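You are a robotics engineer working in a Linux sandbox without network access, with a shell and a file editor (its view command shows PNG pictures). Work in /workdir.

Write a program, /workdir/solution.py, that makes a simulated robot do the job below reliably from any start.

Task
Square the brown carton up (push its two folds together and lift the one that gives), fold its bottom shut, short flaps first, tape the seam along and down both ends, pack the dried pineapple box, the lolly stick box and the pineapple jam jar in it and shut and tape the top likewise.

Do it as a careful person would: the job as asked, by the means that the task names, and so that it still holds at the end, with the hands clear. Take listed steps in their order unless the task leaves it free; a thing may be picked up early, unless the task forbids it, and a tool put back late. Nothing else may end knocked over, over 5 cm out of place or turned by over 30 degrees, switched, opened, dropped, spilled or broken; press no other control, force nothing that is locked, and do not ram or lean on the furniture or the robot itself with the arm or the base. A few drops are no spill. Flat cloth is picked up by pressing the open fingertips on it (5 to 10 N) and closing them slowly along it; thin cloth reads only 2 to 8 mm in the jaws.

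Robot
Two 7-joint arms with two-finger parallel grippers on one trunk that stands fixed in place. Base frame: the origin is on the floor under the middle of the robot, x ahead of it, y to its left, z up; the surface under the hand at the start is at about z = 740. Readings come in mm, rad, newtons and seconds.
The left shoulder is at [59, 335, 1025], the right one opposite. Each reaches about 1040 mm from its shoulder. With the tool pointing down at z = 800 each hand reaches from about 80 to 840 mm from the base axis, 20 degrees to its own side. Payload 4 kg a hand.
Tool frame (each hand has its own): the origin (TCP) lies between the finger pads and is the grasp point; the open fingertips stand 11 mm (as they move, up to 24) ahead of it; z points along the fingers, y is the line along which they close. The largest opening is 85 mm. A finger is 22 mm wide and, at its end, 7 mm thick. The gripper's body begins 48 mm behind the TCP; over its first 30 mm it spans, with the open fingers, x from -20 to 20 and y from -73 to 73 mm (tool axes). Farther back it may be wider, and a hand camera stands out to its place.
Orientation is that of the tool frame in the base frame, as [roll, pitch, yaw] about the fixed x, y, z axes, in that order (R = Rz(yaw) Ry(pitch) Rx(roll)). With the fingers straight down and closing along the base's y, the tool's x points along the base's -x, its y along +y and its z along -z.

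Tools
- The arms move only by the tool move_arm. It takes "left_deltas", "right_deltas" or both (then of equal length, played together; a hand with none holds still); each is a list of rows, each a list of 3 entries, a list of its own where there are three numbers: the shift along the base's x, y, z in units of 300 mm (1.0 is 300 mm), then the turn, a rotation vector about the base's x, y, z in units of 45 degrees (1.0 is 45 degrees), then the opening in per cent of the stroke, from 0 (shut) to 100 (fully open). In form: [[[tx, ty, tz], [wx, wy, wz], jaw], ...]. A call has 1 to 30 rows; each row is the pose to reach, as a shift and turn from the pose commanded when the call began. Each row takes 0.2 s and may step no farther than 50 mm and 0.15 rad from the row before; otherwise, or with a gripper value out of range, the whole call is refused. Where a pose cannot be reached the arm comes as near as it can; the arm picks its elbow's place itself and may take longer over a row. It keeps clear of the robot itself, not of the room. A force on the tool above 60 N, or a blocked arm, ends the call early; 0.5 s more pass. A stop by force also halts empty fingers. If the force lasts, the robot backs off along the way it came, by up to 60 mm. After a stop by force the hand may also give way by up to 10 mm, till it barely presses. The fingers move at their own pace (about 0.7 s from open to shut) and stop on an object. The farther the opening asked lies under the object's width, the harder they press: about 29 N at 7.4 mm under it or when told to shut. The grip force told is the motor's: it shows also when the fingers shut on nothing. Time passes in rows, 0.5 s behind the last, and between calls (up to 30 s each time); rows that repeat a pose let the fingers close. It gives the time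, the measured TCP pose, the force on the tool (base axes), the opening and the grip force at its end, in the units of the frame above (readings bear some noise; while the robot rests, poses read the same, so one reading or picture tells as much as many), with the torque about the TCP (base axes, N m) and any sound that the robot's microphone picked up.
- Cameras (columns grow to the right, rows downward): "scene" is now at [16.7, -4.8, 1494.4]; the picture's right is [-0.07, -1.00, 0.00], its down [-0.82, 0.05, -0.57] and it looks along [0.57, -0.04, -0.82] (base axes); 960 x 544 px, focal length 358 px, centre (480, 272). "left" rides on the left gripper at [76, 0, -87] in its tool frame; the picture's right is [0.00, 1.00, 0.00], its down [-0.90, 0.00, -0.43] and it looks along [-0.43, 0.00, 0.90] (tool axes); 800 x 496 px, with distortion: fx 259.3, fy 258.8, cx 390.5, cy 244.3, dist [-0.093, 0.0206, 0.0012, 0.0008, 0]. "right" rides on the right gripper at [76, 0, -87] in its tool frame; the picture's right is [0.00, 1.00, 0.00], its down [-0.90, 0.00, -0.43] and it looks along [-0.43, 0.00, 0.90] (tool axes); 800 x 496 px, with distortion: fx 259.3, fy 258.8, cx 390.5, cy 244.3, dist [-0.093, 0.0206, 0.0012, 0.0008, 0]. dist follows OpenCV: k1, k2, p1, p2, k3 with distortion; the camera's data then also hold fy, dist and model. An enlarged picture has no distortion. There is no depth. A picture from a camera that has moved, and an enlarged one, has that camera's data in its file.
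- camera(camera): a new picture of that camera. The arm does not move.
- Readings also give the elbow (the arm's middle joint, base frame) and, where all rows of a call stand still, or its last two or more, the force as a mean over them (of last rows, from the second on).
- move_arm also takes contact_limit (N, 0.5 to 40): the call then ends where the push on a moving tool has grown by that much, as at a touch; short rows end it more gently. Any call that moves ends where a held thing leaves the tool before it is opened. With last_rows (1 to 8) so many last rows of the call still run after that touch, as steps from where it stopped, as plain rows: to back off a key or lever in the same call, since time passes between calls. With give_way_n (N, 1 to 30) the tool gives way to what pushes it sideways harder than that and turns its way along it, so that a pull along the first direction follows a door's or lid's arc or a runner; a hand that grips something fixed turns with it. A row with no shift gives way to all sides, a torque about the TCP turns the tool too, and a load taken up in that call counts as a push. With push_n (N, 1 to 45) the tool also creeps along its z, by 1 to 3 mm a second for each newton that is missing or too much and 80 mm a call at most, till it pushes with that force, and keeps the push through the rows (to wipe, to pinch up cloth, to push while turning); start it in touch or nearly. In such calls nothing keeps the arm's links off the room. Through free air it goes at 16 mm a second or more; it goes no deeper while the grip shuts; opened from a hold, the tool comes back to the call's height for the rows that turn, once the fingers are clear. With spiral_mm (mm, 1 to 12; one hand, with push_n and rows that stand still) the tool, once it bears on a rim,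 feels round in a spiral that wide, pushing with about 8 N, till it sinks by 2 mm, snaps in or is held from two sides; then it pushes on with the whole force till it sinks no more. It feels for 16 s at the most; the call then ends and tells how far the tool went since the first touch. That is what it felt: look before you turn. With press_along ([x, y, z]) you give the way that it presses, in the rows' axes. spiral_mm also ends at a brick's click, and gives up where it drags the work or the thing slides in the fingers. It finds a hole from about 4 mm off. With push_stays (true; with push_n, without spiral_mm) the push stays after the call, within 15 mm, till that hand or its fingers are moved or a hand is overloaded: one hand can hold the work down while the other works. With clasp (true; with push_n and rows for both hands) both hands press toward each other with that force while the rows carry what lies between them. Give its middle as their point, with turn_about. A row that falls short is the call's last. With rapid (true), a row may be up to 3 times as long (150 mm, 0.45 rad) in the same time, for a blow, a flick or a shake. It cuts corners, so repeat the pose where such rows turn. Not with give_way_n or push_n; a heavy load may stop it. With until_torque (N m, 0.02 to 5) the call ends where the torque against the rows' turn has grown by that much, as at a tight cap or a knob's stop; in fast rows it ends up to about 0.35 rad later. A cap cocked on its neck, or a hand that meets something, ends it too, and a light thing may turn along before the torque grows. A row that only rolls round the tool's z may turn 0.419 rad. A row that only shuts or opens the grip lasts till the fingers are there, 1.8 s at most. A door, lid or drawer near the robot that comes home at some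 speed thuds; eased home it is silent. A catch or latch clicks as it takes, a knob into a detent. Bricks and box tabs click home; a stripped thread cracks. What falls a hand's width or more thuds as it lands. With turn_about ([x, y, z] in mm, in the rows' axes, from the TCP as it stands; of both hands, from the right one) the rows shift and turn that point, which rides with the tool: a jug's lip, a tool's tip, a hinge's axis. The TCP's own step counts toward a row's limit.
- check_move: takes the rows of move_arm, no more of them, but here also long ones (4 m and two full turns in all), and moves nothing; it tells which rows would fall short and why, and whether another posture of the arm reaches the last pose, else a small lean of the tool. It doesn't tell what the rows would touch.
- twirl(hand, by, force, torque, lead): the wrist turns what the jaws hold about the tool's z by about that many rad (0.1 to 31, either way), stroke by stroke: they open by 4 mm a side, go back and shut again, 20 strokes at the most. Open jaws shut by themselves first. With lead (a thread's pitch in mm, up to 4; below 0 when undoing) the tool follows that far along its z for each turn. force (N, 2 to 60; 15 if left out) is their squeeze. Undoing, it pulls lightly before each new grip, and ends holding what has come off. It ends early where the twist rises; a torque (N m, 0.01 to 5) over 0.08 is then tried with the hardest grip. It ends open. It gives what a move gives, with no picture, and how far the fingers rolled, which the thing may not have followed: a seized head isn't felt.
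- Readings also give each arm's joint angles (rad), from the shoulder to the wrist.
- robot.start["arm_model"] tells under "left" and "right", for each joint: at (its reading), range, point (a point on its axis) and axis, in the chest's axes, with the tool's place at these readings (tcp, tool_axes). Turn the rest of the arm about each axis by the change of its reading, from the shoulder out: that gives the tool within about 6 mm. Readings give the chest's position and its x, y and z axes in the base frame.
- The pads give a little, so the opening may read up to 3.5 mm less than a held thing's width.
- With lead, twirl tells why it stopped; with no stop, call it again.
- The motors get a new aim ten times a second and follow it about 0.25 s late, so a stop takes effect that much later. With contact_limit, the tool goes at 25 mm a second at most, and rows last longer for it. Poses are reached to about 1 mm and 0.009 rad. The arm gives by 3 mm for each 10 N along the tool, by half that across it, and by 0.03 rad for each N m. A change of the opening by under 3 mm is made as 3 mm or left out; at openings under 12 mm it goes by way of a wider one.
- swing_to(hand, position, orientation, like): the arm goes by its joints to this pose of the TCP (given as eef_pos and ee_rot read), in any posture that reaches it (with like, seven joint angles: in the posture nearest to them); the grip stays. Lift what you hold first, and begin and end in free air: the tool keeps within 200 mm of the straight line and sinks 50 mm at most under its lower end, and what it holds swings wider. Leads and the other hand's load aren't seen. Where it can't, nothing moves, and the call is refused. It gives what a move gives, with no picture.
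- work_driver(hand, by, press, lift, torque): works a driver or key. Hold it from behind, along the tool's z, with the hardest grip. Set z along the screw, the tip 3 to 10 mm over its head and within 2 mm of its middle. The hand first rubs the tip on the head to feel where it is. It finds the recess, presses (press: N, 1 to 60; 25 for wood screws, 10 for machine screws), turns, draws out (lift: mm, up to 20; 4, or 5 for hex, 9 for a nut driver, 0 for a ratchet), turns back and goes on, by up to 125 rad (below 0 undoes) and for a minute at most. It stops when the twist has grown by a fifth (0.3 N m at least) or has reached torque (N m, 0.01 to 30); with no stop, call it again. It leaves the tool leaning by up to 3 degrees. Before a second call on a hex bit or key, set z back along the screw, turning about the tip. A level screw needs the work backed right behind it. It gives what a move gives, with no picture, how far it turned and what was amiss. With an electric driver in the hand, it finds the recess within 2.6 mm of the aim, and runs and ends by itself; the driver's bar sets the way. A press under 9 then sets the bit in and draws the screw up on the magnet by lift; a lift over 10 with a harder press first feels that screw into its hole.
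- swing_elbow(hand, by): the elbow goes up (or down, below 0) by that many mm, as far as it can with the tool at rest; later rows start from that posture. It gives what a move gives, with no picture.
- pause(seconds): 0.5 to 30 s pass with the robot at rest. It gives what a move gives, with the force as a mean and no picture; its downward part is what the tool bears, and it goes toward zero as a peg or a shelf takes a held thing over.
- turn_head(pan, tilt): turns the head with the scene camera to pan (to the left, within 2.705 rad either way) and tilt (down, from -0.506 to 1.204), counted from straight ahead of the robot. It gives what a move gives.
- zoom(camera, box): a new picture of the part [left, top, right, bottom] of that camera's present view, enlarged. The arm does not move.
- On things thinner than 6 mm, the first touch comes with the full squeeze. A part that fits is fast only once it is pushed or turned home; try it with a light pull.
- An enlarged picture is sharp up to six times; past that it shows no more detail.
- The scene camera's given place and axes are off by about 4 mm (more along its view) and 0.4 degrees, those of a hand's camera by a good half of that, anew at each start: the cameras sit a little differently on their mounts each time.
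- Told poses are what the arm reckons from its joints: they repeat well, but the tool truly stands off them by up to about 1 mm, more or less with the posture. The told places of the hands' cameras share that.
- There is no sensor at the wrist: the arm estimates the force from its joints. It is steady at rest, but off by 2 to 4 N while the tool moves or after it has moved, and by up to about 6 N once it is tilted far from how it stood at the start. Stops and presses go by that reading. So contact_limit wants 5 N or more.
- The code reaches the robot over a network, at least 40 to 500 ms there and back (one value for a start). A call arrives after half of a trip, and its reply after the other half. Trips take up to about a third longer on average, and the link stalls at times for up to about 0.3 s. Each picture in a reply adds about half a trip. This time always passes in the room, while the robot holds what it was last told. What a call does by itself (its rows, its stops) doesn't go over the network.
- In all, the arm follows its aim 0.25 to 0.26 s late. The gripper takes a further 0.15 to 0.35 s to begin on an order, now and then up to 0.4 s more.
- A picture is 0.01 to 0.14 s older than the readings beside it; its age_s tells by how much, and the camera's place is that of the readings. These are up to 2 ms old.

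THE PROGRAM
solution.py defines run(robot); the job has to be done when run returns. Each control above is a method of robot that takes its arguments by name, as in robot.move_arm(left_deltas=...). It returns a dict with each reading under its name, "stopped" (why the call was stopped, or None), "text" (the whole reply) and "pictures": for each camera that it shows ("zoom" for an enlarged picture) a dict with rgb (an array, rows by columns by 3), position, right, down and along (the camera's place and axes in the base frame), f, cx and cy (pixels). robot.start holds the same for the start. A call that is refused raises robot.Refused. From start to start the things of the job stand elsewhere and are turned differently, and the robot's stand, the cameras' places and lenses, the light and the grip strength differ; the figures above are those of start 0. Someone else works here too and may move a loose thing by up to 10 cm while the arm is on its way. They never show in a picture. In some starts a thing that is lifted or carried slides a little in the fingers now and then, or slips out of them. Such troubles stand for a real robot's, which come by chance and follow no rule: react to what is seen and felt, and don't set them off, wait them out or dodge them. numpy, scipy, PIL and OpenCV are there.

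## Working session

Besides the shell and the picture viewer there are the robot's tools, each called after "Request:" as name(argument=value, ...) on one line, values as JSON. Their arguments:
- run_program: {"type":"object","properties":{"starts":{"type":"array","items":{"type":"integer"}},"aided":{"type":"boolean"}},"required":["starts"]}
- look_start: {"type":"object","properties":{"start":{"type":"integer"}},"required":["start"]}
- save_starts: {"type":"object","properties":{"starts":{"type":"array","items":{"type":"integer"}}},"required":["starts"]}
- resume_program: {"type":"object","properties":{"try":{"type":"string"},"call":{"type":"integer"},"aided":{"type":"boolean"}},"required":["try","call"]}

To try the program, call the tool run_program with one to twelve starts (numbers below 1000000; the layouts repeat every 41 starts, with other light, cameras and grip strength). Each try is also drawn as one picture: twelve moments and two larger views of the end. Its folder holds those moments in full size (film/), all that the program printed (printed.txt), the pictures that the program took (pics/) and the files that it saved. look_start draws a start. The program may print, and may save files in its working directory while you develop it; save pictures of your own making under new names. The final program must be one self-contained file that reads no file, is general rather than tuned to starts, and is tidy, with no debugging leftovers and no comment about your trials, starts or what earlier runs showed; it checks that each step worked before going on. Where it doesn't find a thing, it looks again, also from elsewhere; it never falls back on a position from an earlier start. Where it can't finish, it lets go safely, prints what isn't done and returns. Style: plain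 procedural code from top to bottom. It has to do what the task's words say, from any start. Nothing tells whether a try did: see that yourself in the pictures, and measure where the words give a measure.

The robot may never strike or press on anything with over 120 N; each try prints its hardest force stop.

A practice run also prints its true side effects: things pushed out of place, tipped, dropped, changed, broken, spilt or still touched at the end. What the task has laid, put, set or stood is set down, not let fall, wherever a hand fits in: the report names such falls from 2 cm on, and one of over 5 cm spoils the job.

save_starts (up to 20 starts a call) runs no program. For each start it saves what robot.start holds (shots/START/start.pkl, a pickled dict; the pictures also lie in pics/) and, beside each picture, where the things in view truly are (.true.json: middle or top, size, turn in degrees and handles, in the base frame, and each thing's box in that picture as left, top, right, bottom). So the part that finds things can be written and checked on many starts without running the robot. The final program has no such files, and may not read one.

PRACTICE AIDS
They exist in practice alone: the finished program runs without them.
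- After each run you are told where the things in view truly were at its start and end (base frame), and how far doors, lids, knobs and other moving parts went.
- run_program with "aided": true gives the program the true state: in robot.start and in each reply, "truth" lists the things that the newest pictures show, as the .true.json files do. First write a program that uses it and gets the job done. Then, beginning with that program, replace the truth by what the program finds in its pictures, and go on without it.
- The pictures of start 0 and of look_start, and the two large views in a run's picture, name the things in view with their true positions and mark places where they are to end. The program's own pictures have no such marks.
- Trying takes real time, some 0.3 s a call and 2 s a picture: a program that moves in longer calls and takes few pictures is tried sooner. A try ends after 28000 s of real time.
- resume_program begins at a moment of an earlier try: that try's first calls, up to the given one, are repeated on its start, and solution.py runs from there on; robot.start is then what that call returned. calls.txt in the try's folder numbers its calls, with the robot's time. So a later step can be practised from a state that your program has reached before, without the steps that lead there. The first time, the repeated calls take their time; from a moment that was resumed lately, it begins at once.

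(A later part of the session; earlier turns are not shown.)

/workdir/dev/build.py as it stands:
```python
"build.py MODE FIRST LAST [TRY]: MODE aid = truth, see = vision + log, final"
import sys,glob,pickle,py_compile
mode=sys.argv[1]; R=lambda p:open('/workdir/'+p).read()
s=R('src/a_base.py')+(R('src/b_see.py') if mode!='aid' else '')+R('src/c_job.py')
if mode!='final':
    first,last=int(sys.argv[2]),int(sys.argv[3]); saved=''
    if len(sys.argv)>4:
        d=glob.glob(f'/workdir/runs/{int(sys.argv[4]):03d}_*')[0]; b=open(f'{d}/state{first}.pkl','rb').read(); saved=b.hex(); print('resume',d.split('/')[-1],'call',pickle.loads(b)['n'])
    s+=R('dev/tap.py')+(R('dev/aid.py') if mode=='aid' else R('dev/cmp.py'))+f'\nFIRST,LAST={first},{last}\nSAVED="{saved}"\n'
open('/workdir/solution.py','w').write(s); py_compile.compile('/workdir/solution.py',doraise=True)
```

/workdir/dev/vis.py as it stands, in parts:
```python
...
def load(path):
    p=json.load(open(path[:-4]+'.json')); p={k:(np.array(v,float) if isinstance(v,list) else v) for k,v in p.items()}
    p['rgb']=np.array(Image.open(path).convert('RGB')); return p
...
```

```bash
cd /workdir && cat > dev/lg.sh <<'EOF'
#!/bin/bash
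# lg.sh TRY[_START] FROM TO [q]
t=${1%%_*}; s=${1#*_}; [ "$s" = "$1" ] && s='*'
f=$(ls -d /workdir/runs/$(printf %03d $((10#$t)))_start$s | head -1)/log.txt
awk -v a=$2 -v b=$3 '($1+0>=a && $1+0<=b){p=1} ($1+0>b){p=0} p' $f | { if [ "$4" = q ]; then cat; else sed -E 's/ q\[[^]]*\]//g'; fi; } | sed -E 's/\[ +/[/g; s/  +/ /g; s/\. / /g' | cut -c1-${W:-230}
EOF
python3 - <<'EOF'
s=open('/workdir/dev/build.py').read()
s=s.replace("d=glob.glob(f'/workdir/runs/{int(sys.argv[4]):03d}_*')[0]","t=sys.argv[4].split('_')+['*']; d=glob.glob(f'/workdir/runs/{int(t[0]):03d}_start{t[1]}')[0]")
open('/workdir/dev/build.py','w').write(s)
EOF
dev/lg.sh 40_40 54 75; echo; dev/lg.sh 40_34 55 70; cat dev/e6.py | head -60; grep -n "def flap_pose" -A14 dev/c.py
```

```text
54 t148 swing take_posture:222 C[429.5 -200 869 ] y-90 t90 p90 |l [440 446 1102] F[-1 -1 0] o60
55 t150 swing take_posture:222 C[429.5 -200 869 ] y-90 t90 p90 |r [441 -446 1102] F[1 0 -2] o60
56 zoom scene find_carton:761 zoom_on:740
== 4 shut_end call 56 t150 C[429.5 -200 869 ] y-90 t90 p90
57 zoom scene find_carton:761 zoom_on:740
58 t156 move_ shut_flaps:543 C[429.5 -200 869 ] y-90 t90 p90 |l [415 -47 984] F[-2 -1 -1] o0 |r [482 -286 982] F[-1 -2 0] o85
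59 t160 move_ shut_flaps:546 C[432.5 -214.5 869 ] y-82 t90 p99 bb-14 fb-7 lb62 rb46 |l [418 -126 955] F[-3 5 26] o0 |r [484 -226 970] F[4 -8 3] o85
60 t162 move_ shut_flaps:547 C[435.5 -209.5 869 ] y-79 t90 p92 lb92 rb92 |r [484 -199 923] F[2 -1 8] o85
61 t167 move_ shut_flaps:549 C[434.5 -209.5 869 ] y-79 t90 p92 lb92 rb92 |l [346 -131 1035] F[-3 -1 -1] o0
62 t173 move_ shut_flaps:551 C[435 -209.5 869 ] y-79 t90 p92 lb92 rb93 |l [419 -131 975] F[-2 0 -1] o0
63 t176 move_ shut_flaps:552 C[430.5 -209 869 ] y-77 t90 p90 lb93 rb93 |l [348 -137 994] F[-1 -1 -1] o0
64 t180 move_ shut_flaps:553 C[430.5 -209 869 ] y-77 t90 p90 lb93 rb93 |l [409 -136 939] F[-1 0 0] o0
65 t184 move_ shut_flaps:555 C[430.5 -210 869 ] y-77 t90 p90 lb88 rb55 |r [546 -267 994] F[0 -1 -1] o0
66 t189 move_ shut_flaps:556 C[366.5 -194.5 869 ] y-115 t90 p92 lb88 rb55 |r [450 -264 941] F[4 -1 4] o0
67 t199 pause wait:190 C[366.5 -194.5 869 ] y-115 t90 p92 lb88 rb55
68 t203 move_ shut_flaps:558 C[358.5 -201.5 869 ] y-113 t90 p87 lb55 rb55 |l [362 -139 1108] F[-1 1 -2] o0 |r [496 -261 1107] F[1 -1 1] o0
69 t207 move_ rest:237 C[358.5 -201.5 869 ] y-113 t90 p87 lb55 rb55 |l [440 446 1103] F[-2 0 0] o0 |r [439 -446 1103] F[-1 -2 1] o0
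70 t209 swing take_posture:222 C[358.5 -201.5 869 ] y-113 t90 p87 lb55 rb55 |l [440 447 1102] F[-1 -1 -1] o0
== end 70 209.4 C[358.5 -201.5 869 ] y-113 t90 p87 lb55 rb55

55 t153 swing take_posture:222 C[429.5 -256 869 ] y-90 t90 p90 |l [441 447 1103] F[-1 -1 0] o60
56 t155 swing take_posture:222 C[429.5 -256 869 ] y-90 t90 p90 |r [441 -446 1103] F[0 0 -1] o60
57 zoom scene find_carton:761 zoom_on:740
== 4 shut_end call 57 t155 C[429.5 -256 869 ] y-90 t90 p90
58 zoom scene find_carton:761 zoom_on:740
59 t162 move_ shut_flaps:543 C[429.5 -256 869 ] y-90 t90 p90 |l [415 -103 984] F[-2 -2 -2] o0 |r [482 -343 982] F[0 -2 1] o85
60 t167 move_ shut_flaps:546 C[435.5 -276.5 869 ] y-78 t90 p110 bb-23 bt-3 fb-15 ft3 lb51 rb40 |l [417 -181 958] F[-6 9 30] o0 |r [485 -286 971] F[5 -15 3] o86
61 t170 move_ shut_flaps:547 C[439 -271.5 869 ] y-75 t90 p103 bb-21 bt-4 fb-31 ft5 lb61 rb69 |r [490 -265 943] F[6 -16 40] o86
62 t175 move_ shut_flaps:549 C[424.5 -253 869 ] y-78 t90 p92 bb-8 bt-4 fb-13 ft3 lb61 rb87 |l [346 -187 1035] F[-4 0 -3] o0
63 t181 move_ shut_flaps:551 C[424.5 -253 869 ] y-78 t90 p92 bb-8 bt-4 fb-13 ft3 lb62 rb88 |l [419 -186 975] F[-2 0 -2] o0
64 t186 move_ shut_flaps:552 C[424 -253 869.] y-78 t90 p92 bb-8 bt-4 fb-13 ft3 lb62 rb88 |l [347 -193 993] F[-1 3 -2] o0
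65 t189 move_ shut_flaps:553 C[428 -250 869.] y-77 t90 p92 bb-8 fb-13 lb86 rb89 |l [406 -194 944] F[-4 0 4] o0
66 t193 move_ shut_flaps:555 C[405 -255 867.] y-77 t91 p92 bb-26 bt-21 fb-13 ft3 lb89 rb52 |r [549 -323 1006] F[5 -1 20] o0
67 t196 move_ shut_flaps:556 C[404.5 -250 868 ] y-78 t91 p92 bb5 bt-13 fb-13 lb90 rb52 |r [504 -328 1018] F[0 -1 6] o0 stopped in row 12 (right hand): the force on the tool passed its limit at 62 N (the readings are from after the
HITCH stopped in row 12 (right hand): the force on the tool passed its limit at 62 N (the readings are from after the stop)
68 camera scene
def run(robot):
    init(robot); cam('scene'); c,ex,ey=box()
    F=lambda sg,a,gap=0:flap_pose(c+sg*ex*112+Z*44,sg*ex,a,60,float(np.interp(a,[130,170],[25,0])),gap)
    for h,sg in (('left',-1),('right',1)):
        P=F(sg,0,20); swing(h,P[0]+Z*60,P[1])
    move(left=F(-1,0,20),right=F(1,0,20),step=15)
    def go(a0,a1,**k):
        As=np.linspace(a0,a1,int(abs(a1-a0)/15)+2); move(left=[F(-1,a) for a in As],right=[F(1,a) for a in As],step=k.get('step',12))
        T=truth(); print(a1,T['brown carton left bottom flap']['now'],T['brown carton right bottom flap']['now'],force('left'),force('right'))
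    go(0,120); go(120,35)
    for k in range(3): go(35,120); go(120,35)
    go(35,120); robot.pause(seconds=10); go(120,35); print('held 10')
    go(35,120); robot.pause(seconds=30); go(120,35); print('held 30')
    go(35,120); robot.pause(seconds=30); robot.pause(seconds=30); robot.pause(seconds=30); go(120,35); print('held 90')
    go(35,135); go(135,35); go(35,150); go(150,45); cam('scene')
8:def flap_pose(H,out,a,r,t,gap=0,jaw=0):
9-    d=-out*sind(a)+Z*cosd(a); n=out*cosd(a)+Z*sind(a)
10-    z=-out*sind(t)-Z*cosd(t); R=frame(z,x=out)
11-    k=np.clip((a-(90-t))/15,-1,1)
12-    corner=H+d*r+n*(1.75+gap)
13-    return corner-R[:,0]*11*k-z*24.3,R,jaw
14-def hold_pose(P,ex,ey,psi,lean=48,w=85):
15-    l=-ey*cosd(psi)-ex*sind(psi); z=-l*sind(lean)-Z*cosd(lean); R=frame(z,x=Z)
16-    return P-z*tip(w)+R[:,0]*11,R,w/.85
17-def long_pose(c,ex,ey,sg,a,gap=0,r=55):
18-    out=sg*ey; d=-out*sind(a)+Z*cosd(a); n=out*cosd(a)+Z*sind(a)
19-    z=unit(-out*.4-ex*sg*.4-Z); R=frame(z,x=ey)
20-    corner=c+out*82+Z*48+d*r+n*(1.75+gap)
21-    k=np.clip(R[:,0]@n*4,-1,1); m=np.clip(R[:,1]@n*4,-1,1)
22-    return corner+R[:,0]*11*k+R[:,1]*6*m-z*24.3,R,0
```

```bash
cd /workdir && ls runs/040_start40 runs/040_start40/film runs/040_start40/pics; cat dev/e12.py | head -70; ls dev
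```

```text
runs/040_start40:
calls.txt
film
film.png
log.txt
pics
printed.txt
solution.py
state0.pkl
state1.pkl
state2.pkl
state3.pkl
state4.pkl
state5.pkl
t008.json
t009.json
t010.json
t011.json
t013.json
t021.json
t027.json
t042.json
t056.json
t057.json

runs/040_start40/film:
00_0s.png
01_13s.png
02_21s.png
03_35s.png
04_59s.png
05_73s.png
06_96s.png
07_109s.png
08_131s.png
09_148s.png
10_184s.png
11_209s.png

runs/040_start40/pics:
000_left.json
000_left.png
000_right.json
000_right.png
000_scene.json
000_scene.png
011_scene.json
011_scene.png
012_scene.json
012_scene.png
013_zoom.json
013_zoom.png
014_zoom.json
014_zoom.png
016_right.json
016_right.png
026_zoom.json
026_zoom.png
035_zoom.json
035_zoom.png
057_zoom.json
057_zoom.png
076_zoom.json
076_zoom.png
077_zoom.json
077_zoom.png
def main(robot):
    init(robot,{'left':100,'right':0}); S['vs']=-1; S['gunheld']=1; S['carry']=1
    cam('scene'); c,ex,ey=box(); top=c+Z*49.75
    p,R=S['cmd']['right']; move(right=(p,rot(R[:,1],52)@R),ang=.06); hold()
    H=top+ex*45; H2=top-ex*85; HP=lambda h:hold_pose(H2+Z*h,ex,ey,90,62)
    move(left=[hold_pose(H+Z*80,ex,ey,42),HP(80),HP(20)],step=20); move(left=HP(-7),step=8); cs('hold'); print(S['last']['left_joint angles'])
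    S['box']=c,ex,ey=box(); top=c+Z*49.75
    def G(a,h,th): return gun_pose(top+ex*a+Z*h,ex,th)
    gs('before'); move(right=G(280,50,85),step=30); gs('a'); move(right=G(20,45,78),step=30); gs('b'); hold()
    move(right=G(-18,30,78),step=15); st('over'); cam('left')
    for a,h,th in ((-18,8,78),(0,8,78),(20,8,80),(40,8,82),(60,8,82),(80,8,82),(106,8,82),(112,14,82),(126,14,50),(131,0,20),(131,-6,5),(126,-6,5),(122,-6,5),(119,-6,5),(119,-16,5),(119,-26,5),(119,-36,5),(119,-46,5),(119,-56,5),(119,-70,5)):
        move(right=G(a,h,th),step=5,ang=.06); st((a,h,th))
    print(S['last']['right_joint angles'])
    move(right=[G(135,-70,5),G(200,-50,45)],step=10); st('off')
    move(right=G(300,30,80)); move(left=HP(80),step=10); cs('left off'); cam('left')
    p,R=look_pose(top+ex*113-Z*40,-ex*.7+ey*.7-Z*.5,330,[0,0,1]); cam('scene')
    move(right=gun_pose(top+ex*260-ey*120+Z*20,ex,70)); zat(top+ex*113-Z*30,110,'right')
aid.py
build.py
c.py
clear.py
e1.py
e10.py
e11.py
e12.py
e2.py
e3.py
e4.py
e5.py
e6.py
e7.py
e8.py
e9.py
g.py
k2.py
kin.py
layouts.py
lg.sh
lib0.py
mk.sh
mock.py
mont.py
sim.py
square_v1.py
st.py
tap.py
vis.py
```

```bash
cd /workdir && cat dev/e9.py | head -60; echo ------; cat dev/e8.py | head -50; ls runs/029_start38; cat runs/029_start38/printed.txt | cut -c1-200 | head -70
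```

```text
def run(robot):
    init(robot,{'left':100,'right':60})
    take_gun(); cam('right'); cam('scene'); cam('left')
------
def run(robot):
    init(robot); import pickle; out=[]
    P=np.array([500,-330,900.])
    p,R=look_pose(P+Z*90,[0,-1,0],380,[-1,0,0]); move(left=(p,R)); print(p)
    for x,j in (([1,0,0],100),([0,1,0],100),([0,1,0],61),([0,1,0],26),([0,1,0],0)):
        move(right=(P,frame(-Z,x=x),j)); S['last']=robot.pause(seconds=1)
        z=zoom('left',[220,144,560,344]); out.append((z,meas('right'),S['last']['right_opening']))
    pickle.dump(out,open('hand.pkl','wb'))
calls.txt
film
film.png
pics
printed.txt
solution.py
zoomed scene ['brown carton', 'dried pineapple box', 'brown carton inside', 'lolly stick box', 'pineapple jam jar', 'brown carton right bottom flap', 'brown carton back bottom flap', 'brown carton fro
zoomed right ['brown carton', 'dried pineapple box', 'brown carton inside', 'lolly stick box', 'pineapple jam jar', 'brown carton right bottom flap', 'brown carton back bottom flap', 'brown carton fro
grip t191.7 grip@ [-104.7  -16.9   18.5] ang -0.0 dv 16.9 low 740.0 F [ 0.3 -0.1  0.6] T [-0.01, -0.14, -0.06] o 22.1 20.4 
50 t196.3 grip@ [-120.2  -16.4   13.2] ang 47.6 dv 16.0 low 734.0 F [ 0.  -0.5 -4.4] T [-0.16, 0.25, -0.04] o 22.1 20.7 
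lift t199.5 grip@ [-127.   -15.9    4.2] ang 77.0 dv 15.7 low 864.0 F [ 2.1  0.9 -5.5] T [-0.12, 0.46, -0.07] o 22.1 21.6 
hang t201.2 grip@ [-126.7  -16.3    3.5] ang 78.8 dv 16.1 low 860.0 F [ 2.   0.9 -5.5] T [-0.12, 0.45, -0.07] o 22.1 21.3 
vert t202.4 grip@ [-127.6  -16.8    2.1] ang 80.6 dv 16.5 low 834.0 F [ 0.5 -0.7 -4.1] T [0.18, 0.07, -0.04] o 22.1 20.7 
```

View /workdir/runs/040_start40/film/10_184s.png

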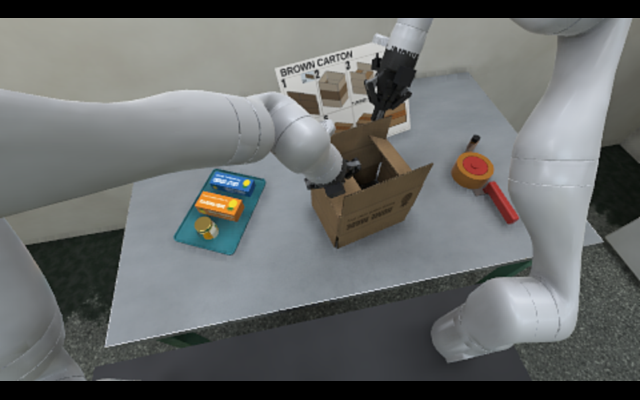

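```bash
cd /workdir && for r in 022 023 024 025 026 027 028; do echo "=== $r"; awk '/^def run/{p=1} p' runs/${r}_start38/solution.py | cut -c1-260 | tail -28; done 2>/dev/null | tail -75; cut -c1-170 runs/027_start38/printed.txt | head -40
```

```text
    P=np.array([500,-330,900.])
    p,R=look_pose(P+Z*90,[0,-1,0],330,[0,0,1]); swing('left',p,R)
    for x,j in (([1,0,0],100),([0,1,0],100),([0,1,0],61),([0,1,0],26),([0,1,0],0)):
        move(right=(P,frame(-Z,x=x),j)); S['last']=robot.pause(seconds=1)
        z=zoom('left',[150,90,650,400]); out.append((z,meas('right'),S['last']['right_opening']))
    pickle.dump(out,open('hand.pkl','wb'))
=== 023
def run(robot):
    init(robot); import pickle; out=[]
    P=np.array([500,-330,900.])
    p,R=look_pose(P+Z*90,[0,-1,0],380,[-1,0,0]); move(left=(p,R)); print(p)
    for x,j in (([1,0,0],100),([0,1,0],100),([0,1,0],61),([0,1,0],26),([0,1,0],0)):
        move(right=(P,frame(-Z,x=x),j)); S['last']=robot.pause(seconds=1)
        z=zoom('left',[220,144,560,344]); out.append((z,meas('right'),S['last']['right_opening']))
    pickle.dump(out,open('hand.pkl','wb'))
=== 024
def run(robot):
    init(robot,{'left':0,'right':0}); cam('scene'); c,ex,ey=box(); print(c,ex)
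    J=lambda:print(S['last']['left_joint angles'],S['last']['right_joint angles'])
    P=up(near_pose(c,ex,ey,0,gap=40),80)
    try: swing('left',P[0]+[0,150,0],P[1],like=[.3,.6,-1,1.8,.4,1.,-1])
    except robot.Refused as e: print(e)
    J(); RA=frame(-Z,x=ey); A=c+ey*45+Z*(44+1.75+11)
    move(left=P,right=(A+Z*110,RA,100)); J()
    move(left=near_pose(c,ex,ey,0,gap=15),right=(A+Z*35,RA),step=20)
    move(right=(A-Z*20,RA),step=8); cs('A')
    for As in ([0,10,20],[30,40],[55,70],[80,90]):
        move(left=[near_pose(c,ex,ey,a,r=68-a/12) for a in As],step=6); cs(As[-1])
    cam('scene')
    move(left=up(near_pose(c,ex,ey,90,r=60.5),-3),right=(A+Z*110,RA),step=20); cs('Aoff')
    move(right=[up(far_pose(c,ex,ey,0,25),70),far_pose(c,ex,ey,0,15)],step=25); J()
    for As in ([0,15,30,45],[60,75,90],[93]):
        move(right=[far_pose(c,ex,ey,a) for a in As],step=8); cs(As[-1])
    H=c+ex*45+Z*49.75; N=near_pose(c,ex,ey,90,r=60.5)
    move(left=[up(N,10),hold_pose(H+Z*10,ex,ey,35),hold_pose(H-Z*3,ex,ey,35)],step=8); cs('straddle')
    p,R=S['cmd']['right']; move(right=[(p-R[:,2]*80,R),([450,-560,1050],frame(-Z,x=[1,0,0]),60)]); cs('free'); J(); cam('scene'); cam('left')
    take_gun(); cam('right'); cam('scene'); print(box())
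=== 025
def run(robot):
    init(robot,{'left':0,'right':0}); cam('scene'); c,ex,ey=box(); print(c,ex)
    J=lambda:print(S['last']['left_joint angles'],S['last']['right_joint angles'])
    E=lambda sg,a,dz=0:edge_press(c,ex,ey,sg,a,dz)
    P=E(-1,0,80)
    swing('left',P[0]+[0,100,0],P[1],like=[.3,.6,-1,1.8,.4,1.,-1])
    J(); RA=frame(-Z,x=ey); A=c+ey*45+Z*(44+1.75+11)
    move(left=P,right=(A+Z*110,RA,100)); J()
    move(left=E(-1,0,20),right=(A+Z*35,RA),step=20)
    move(right=(A-Z*8,RA),step=8); cs('A')
    for As in ([0],[5,10,20],[30,40],[50,58]):
        move(left=[E(-1,a) for a in As],step=5); cs(As[-1])
    cam('scene')
    move(right=[(A+Z*110,RA),E(1,0,40)],step=20); cs('Aoff')
    move(left=[E(-1,a) for a in (70,80,90)],step=6); cs(90); J()
    move(right=E(1,0,15))
    for As in ([0],[5,10,20],[30,40],[50,60,70,80,90]):
        move(right=[E(1,a) for a in As],step=5); cs(As[-1])
    cam('scene'); S['last']=robot.pause(seconds=10)
    move(left=[E(-1,a,12) for a in (80,60,45)]+[E(-1,45,70)],right=[E(1,a,12) for a in (80,60,45)]+[E(1,45,70)],step=15); cs('rest')
    move(right=([450,-560,1050],frame(-Z,x=[1,0,0]),60),left=(S['cmd']['left'][0]+[0,150,0],None,100)); cam('scene'); c,ex,ey=box(); print(c,ex)
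    H=c+ex*45+Z*49.75
    move(left=[hold_pose(H+Z*110,ex,ey,42),hold_pose(H+Z*50,ex,ey,42)],step=25); cs('over')
    move(left=hold_pose(H,ex,ey,42),step=8); cs('0'); move(left=hold_pose(H-Z*8,ex,ey,42),step=8); cs('-8'); J(); cam('scene'); cam('left')
    take_gun(); cam('right'); cam('scene')
=== 026
def run(robot):
    init(robot,{'left':100,'right':60}); cam('scene'); zat([790,-250,880],125); S['last']=S['shot']; cam('right'); S['last']=S['shot']
    take_gun(); cam('right'); cam('scene'); cam('left')
=== 027
def run(robot):
    init(robot,{'left':100,'right':60}); zat([790,-250,880],125); cam('right'); S['last']=S['shot']
    take_gun(); cam('right'); cam('scene'); cam('left')
=== 028
def run(robot):
    init(robot,{'left':100,'right':60}); zat([790,-250,880],125)
    take_gun(); cam('right'); cam('scene'); cam('left')
Traceback (most recent call last):
  File "solution.py", line 179, in run
    take_gun(); cam('right'); cam('scene'); cam('left')
    ~~~~~~~~^^
  File "solution.py", line 167, in take_gun
    g=truth('red tape gun'); a=math.radians(g['yaw']); u=np.array([math.cos(a),math.sin(a),0]); v=np.cross(Z,u); S['vs']=-1
                                            ~^^^^^^^
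TypeError: 'NoneType' object is not subscriptable
```

```bash
cd /workdir && cut -c1-200 runs/025_start38/printed.txt | head -40; echo; cut -c1-200 runs/018_start38/printed.txt | head -30; python3 - <<'EOF'
import json
t=json.load(open('/workdir/runs/040_start40/t057.json'))
for x in t['truth']: print({k:v for k,v in x.items() if k not in('box',)})
EOF
```

```text
[ 449.  -203.4  869. ] [-0. -1.  0.]
[-0.377, 0.419, -1.295, 1.717, -0.079, 0.806, -0.731] [0.051, 0.26, 0.382, 1.606, -0.501, 1.475, -1.112]
[0.075, 0.485, -1.04, 1.536, 0.045, 0.778, -0.946] [0.325, 0.354, 0.07, 1.452, -0.03, 1.337, -0.269]
A t137.7 c[366.0, -202.0, 869.0] yaw-91.0 tilt90 z[821.0, 917.0] lbf:97 lw:88 rbf:96 |l [ 367.6 -151.8 1035.1] F[ 0.1  1.9 -1.4] |r [ 493.4 -204.6  918. ] F[3.1 0.2 2.4] 
0 t139.2 c[366.0, -202.0, 869.0] yaw-91.0 tilt90 z[821.0, 917.0] lbf:97 lw:88 rbf:96 |l [ 368.1 -152.4 1018.6] F[-0.4  2.7  4.7] |r [ 493.1 -204.6  918.2] F[ 2.2 -0.2  1.8] 
20 t141.2 c[368.0, -202.0, 869.0] yaw-91.0 tilt90 z[821.0, 917.0] btf:2 fbf:15 lbf:97 lw:88 rbf:96 |l [ 392.7 -153.3 1015.9] F[-5.8  4.2  8.2] |r [ 493.2 -204.3  918.5] F[3.  0.1 2.2] 
40 t143.0 c[368.0, -202.0, 869.0] yaw-91.0 tilt90 z[821.0, 917.0] btf:2 fbf:35 lbf:97 lw:88 rbf:96 |l [ 418.1 -153.5 1004.1] F[-0.2  2.9  8. ] |r [ 492.5 -204.2  918.4] F[1.  0.3 2.6] 
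58 t144.9 c[361.0, -202.0, 869.0] yaw-91.0 tilt90 z[821.0, 917.0] fbf:56 ftf:5 lbf:97 lw:88 rbf:96 |l [ 430.9 -153.6  984.2] F[2.1 2.7 6.5] |r [ 492.8 -204.3  918.4] F[0.9 0.  2.6] 
Aoff t148.8 c[358.0, -202.0, 869.0] yaw-91.0 tilt90 z[821.0, 917.0] fbf:57 ftf:6 lbf:89 lw:88 rbf:86 |l [ 429.8 -153.7  982.1] F[1.5 1.8 2.9] |r [ 528.9 -254.4 1055.3] F[ 3.   1.6 -0.7] 
90 t151.3 c[347.0, -202.0, 867.0] yaw-91.0 tilt88 z[819.0, 915.0] fbf:90 ftf:12 lbf:90 lw:88 rbf:90 |l [ 430.4 -154.   939.7] F[1.7 1.9 6.9] |r [ 528.9 -254.3 1055.3] F[ 3.   1.6 -0.6] 
[0.129, 0.764, -0.904, 1.653, 0.201, 0.469, -0.864] [-0.222, 0.454, 0.033, 1.454, -0.66, 1.454, 0.391]
0 t154.1 c[347.0, -202.0, 867.0] yaw-91.0 tilt88 z[819.0, 915.0] fbf:90 ftf:12 lbf:90 lw:88 rbf:90 |l [ 430.3 -154.1  939.7] F[1.9 1.7 6.4] |r [ 530.  -254.7 1014.8] F[2.1 2.2 1.9] 
20 t156.1 c[341.0, -199.0, 869.0] yaw-94.0 tilt90 z[821.0, 917.0] bbf:7 fbf:90 ftf:6 lbf:90 lw:88 rbf:90 |l [ 427.6 -154.4  938.8] F[0.5 2.5 7.2] |r [ 504.6 -254.4 1011.1] F[ 5.8 -0.7  1. ] 
40 t157.9 c[340.0, -199.0, 869.0] yaw-94.0 tilt90 z[821.0, 917.0] bbf:26 fbf:90 ftf:7 lbf:90 lw:88 rbf:90 |l [ 426.8 -154.3  938.8] F[-0.7  2.4  7.3] |r [ 481.9 -253.3 1001.6] F[6.9 1.  5.3] 
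90 t161.6 c[351.0, -199.0, 869.0] yaw-94.0 tilt90 z[821.0, 917.0] bbf:84 btf:6 fbf:90 lbf:90 lw:88 rbf:90 |l [ 425.8 -155.1  938.8] F[-3.9  1.3  5.4] |r [ 471.5 -254.3  943.5] F[ 3.9 -1.6 17. ] 
rest t175.0 c[349.0, -192.0, 869.0] yaw-97.0 tilt90 z[821.0, 917.0] bbf:50 fbf:53 lbf:89 lw:88 rbf:89 |l [ 422.2 -153.  1064.3] F[ 0.5  2.2 -3.5] |r [ 476.1 -253.7 1064.6] F[ 1.9  0.6 -0.5] 
[ 430.4 -202.   869. ] [-0.1 -1.   0. ]
over t181.5 c[349.0, -192.0, 869.0] yaw-97.0 tilt90 z[821.0, 917.0] bbf:50 fbf:53 lbf:89 lw:88 rbf:89 |l [ 424.1 -246.1  984.6] F[ 1.1  4.8 -1.3] |r [ 449.7 -559.  1050.2] F[1.1 0.6 0.9] 
0 t183.5 c[349.0, -192.0, 869.0] yaw-97.0 tilt90 z[821.0, 917.0] bbf:82 fbf:83 lbf:90 lw:88 rbf:90 |l [ 425.2 -246.6  940.1] F[1.  5.  7.7] |r [ 449.6 -559.  1050.3] F[1.2 0.6 0.9] 
-8 t184.3 c[349.0, -192.0, 869.0] yaw-97.0 tilt90 z[821.0, 917.0] bbf:89 fbf:90 lbf:90 lw:88 rbf:90 |l [ 425.7 -246.6  933.6] F[0.8 4.1 9.1] |r [ 449.6 -559.  1050.3] F[1.1 0.6 0.8] 
[0.988, 0.62, -0.14, 1.775, 1.922, 0.257, -2.042] [-0.389, 0.349, 0.211, 1.421, -0.073, 1.382, 0.6]
Traceback (most recent call last):
  File "solution.py", line 201, in run
    take_gun(); cam('right'); cam('scene')
    ~~~~~~~~^^
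  File "solution.py", line 167, in take_gun
    g=truth('red tape gun'); a=math.radians(g['yaw']); u=np.array([math.cos(a),math.sin(a),0]); v=np.cross(Z,u); S['vs']=-1
                                            ~^^^^^^^
TypeError: 'NoneType' object is not subscriptable

[ 449.  -206.1  869. ] [ 0. -1.  0.]
[-0.094, 0.651, -1.218, 1.454, -2.73, -1.059, 0.469]
[-0.087, 0.323, 0.414, 1.578, -0.504, 1.517, -0.948]
45 t105.0 c[367.0, -200.0, 869.0] yaw-90.0 tilt90 z[821.0, 917.0] ftf:2 lbf:43 lw:86 rbf:42 |l [ 446.3 -113.5  975. ] F[-1.4  8.3  2.4] |r [ 453.1 -299.2  975.3] F[ 2.9 -4.8  2. ] 
90 t106.8 c[367.0, -202.0, 869.0] yaw-91.0 tilt90 z[821.0, 917.0] lbf:88 lw:88 rbf:88 |l [ 447.4 -153.7  943.1] F[-0.9  4.5  3.3] |r [ 451.1 -258.3  942.9] F[ 3.4 -2.1  4.5] 
0 t110.0 c[366.0, -201.0, 869.0] yaw-91.0 tilt90 z[821.0, 917.0] ftf:2 lbf:44 lw:88 rbf:44 |l [443.9 -72.2 990.6] F[-0.1 -0.4 -0.7] |r [ 453.4 -340.4  990.7] F[ 1.4  0.5 -0.4] 
back t110.0 c[366.0, -201.0, 869.0] yaw-91.0 tilt90 z[821.0, 917.0] ftf:2 lbf:44 lw:88 rbf:44 |l [443.9 -72.2 990.6] F[-0.1 -0.4 -0.7] |r [ 453.4 -340.4  990.7] F[ 1.4  0.5 -0.4] 
120 t113.9 c[366.0, -201.0, 869.0] yaw-91.0 tilt90 z[821.0, 917.0] lbf:118 lw:87 rbf:119 |l [ 446.6 -147.9  912.6] F[ 0.9 -0.3  2.6] |r [ 450.7 -264.5  911.8] F[0.5 1.3 2.7] 
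130 t114.9 c[366.0, -201.0, 869.0] yaw-90.0 tilt90 z[821.0, 917.0] lbf:127 lw:87 rbf:129 |l [ 446.5 -142.4  904.1] F[ 0.5 -3.1  3.5] |r [ 450.9 -269.4  903.1] F[1.7 1.9 3.4] 
140 t116.1 c[366.0, -200.0, 869.0] yaw-90.0 tilt90 z[821.0, 917.0] lbf:138 lw:86 rbf:139 |l [ 445.6 -134.1  895.3] F[-0.3 -1.4  0.4] |r [ 450.9 -277.1  895.1] F[2.9 5.5 0.2] 
148 t116.9 c[366.0, -200.0, 869.0] yaw-90.0 tilt90 z[821.0, 917.0] lbf:146 lw:86 rbf:148 |l [ 446.  -127.8  890.1] F[ 0.6 -2.3  0.5] |r [ 451.4 -284.5  889.7] F[1.6 3.9 1.3] 
45 t120.4 c[367.0, -202.0, 869.0] yaw-91.0 tilt90 z[821.0, 917.0] lbf:76 lw:88 rbf:78 |l [ 445.6 -115.1  974.1] F[-1.2  0.3 -3. ] |r [ 451.8 -296.8  974.3] F[ 2.2  1.3 -0.4] 
off t122.2 c[367.0, -202.0, 869.0] yaw-91.0 tilt90 z[821.0, 917.0] lbf:76 lw:88 rbf:78 |l [ 445.4 -115.4 1065.2] F[ 0.3  2.2 -1.2] |r [ 452.6 -297.  1064.6] F[ 2.7  0.3 -1.7] 
later t143.0 c[367.0, -202.0, 869.0] yaw-91.0 tilt90 z[821.0, 917.0] lbf:76 lw:88 rbf:78 |l [ 445.7 -115.4 1064.6] F[ 0.4  1.9 -1.4] |r [ 452.5 -297.2 1064. ] F[ 2.7  0.2 -1.7] 
{'name': 'brown carton', 'centre': [348.0, -200.0, 869.0], 'size': [220.0, 96.0, 4.0], 'yaw': -90.0, 'tilt': 90, 'foot_top_z': [821.0, 917.0]}
{'name': 'dried pineapple box', 'centre': [513.0, 178.0, 764.0], 'size': [120.0, 52.0, 40.0], 'yaw': 63.0, 'tilt': 0, 'foot_top_z': [744.0, 784.0]}
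{'name': 'brown carton inside', 'top': [429.0, -199.0, 911.0], 'size': [208.0, 148.0], 'yaw': -90.0}
{'name': 'lolly stick box', 'centre': [589.0, 140.0, 759.0], 'size': [125.0, 45.0, 30.0], 'yaw': 63.0, 'tilt': 0, 'foot_top_z': [744.0, 774.0]}
{'name': 'pineapple jam jar', 'centre': [442.0, 214.0, 774.0], 'size': [52.0, 52.0, 60.0], 'yaw': 63.0, 'tilt': 0, 'foot_top_z': [744.0, 804.0]}
{'name': 'brown carton right bottom flap', 'centre': [430.0, -312.0, 954.0], 'handles': [[404.0, -312.0, 986.0]], 'moves': 'turns', 'axis': [-1.0, 0.0, 0.0], 'pivot': [430.0, -312.0, 913.0], 'now': -0.0, 'shut_open': [90.0, 0.0]}
{'name': 'brown carton right wall', 'centre': [430.0, -312.0, 869.0], 'moves': 'turns', 'axis': [0.0, 0.0, 1.0], 'pivot': [350.0, -310.0, 869.0], 'now': 89.6, 'shut_open': [90.0, 0.0]}
{'name': 'brown carton back bottom flap', 'centre': [511.0, -200.0, 958.0], 'handles': [[512.0, -236.0, 990.0]], 'moves': 'turns', 'axis': [0.01, -1.0, 0.0], 'pivot': [511.0, -200.0, 917.0], 'now': 0.0, 'shut_open': [90.0, 0.0]}
{'name': 'brown carton front bottom flap', 'centre': [348.0, -200.0, 958.0], 'handles': [[348.0, -164.0, 990.0]], 'moves': 'turns', 'axis': [-0.01, 1.0, 0.0], 'pivot': [348.0, -200.0, 917.0], 'now': 0.0, 'shut_open': [90.0, 0.0]}
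{'name': 'brown carton right top flap', 'centre': [430.0, -312.0, 784.0], 'handles': [[430.0, -312.0, 752.0]], 'moves': 'turns', 'axis': [1.0, 0.0, 0.0], 'pivot': [430.0, -312.0, 825.0], 'now': -0.0, 'shut_open': [90.0, 0.0]}
{'name': 'brown carton back wall', 'centre': [511.0, -200.0, 869.0], 'moves': 'turns', 'axis': [0.0, 0.0, 1.0], 'pivot': [510.0, -310.0, 869.0], 'now': 90.4, 'shut_open': [90.0, 0.0]}
{'name': 'red tape gun', 'centre': [450.0, -598.0, 769.0], 'size': [307.0, 125.0, 58.0], 'yaw': 0.0, 'tilt': 0, 'foot_top_z': [740.0, 798.0], 'handles': [[356.0, -616.0, 769.0]]}
{'name': 'brown carton left bottom flap', 'centre': [429.0, -88.0, 954.0], 'handles': [[455.0, -88.0, 986.0]], 'moves': 'turns', 'axis': [1.0, 0.0, 0.0], 'pivot': [429.0, -88.0, 913.0], 'now': -0.0, 'shut_open': [90.0, 0.0]}
{'name': 'brown carton back top flap', 'centre': [510.0, -200.0, 780.0], 'handles': [[510.0, -200.0, 748.0]], 'moves': 'turns', 'axis': [-0.01, 1.0, 0.0], 'pivot': [511.0, -200.0, 821.0], 'now': 1.3, 'shut_open': [90.0, 0.0]}
{'name': 'brown carton front top flap', 'centre': [348.0, -200.0, 780.0], 'handles': [[348.0, -200.0, 748.0]], 'moves': 'turns', 'axis': [0.01, -1.0, 0.0], 'pivot': [348.0, -200.0, 821.0], 'now': 0.1, 'shut_open': [90.0, 0.0]}
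{'name': 'brown carton left wall', 'centre': [429.0, -88.0, 869.0], 'moves': 'turns', 'axis': [0.0, 0.0, 1.0], 'pivot': [509.0, -90.0, 869.0], 'now': 89.6, 'shut_open': [90.0, 0.0]}
```

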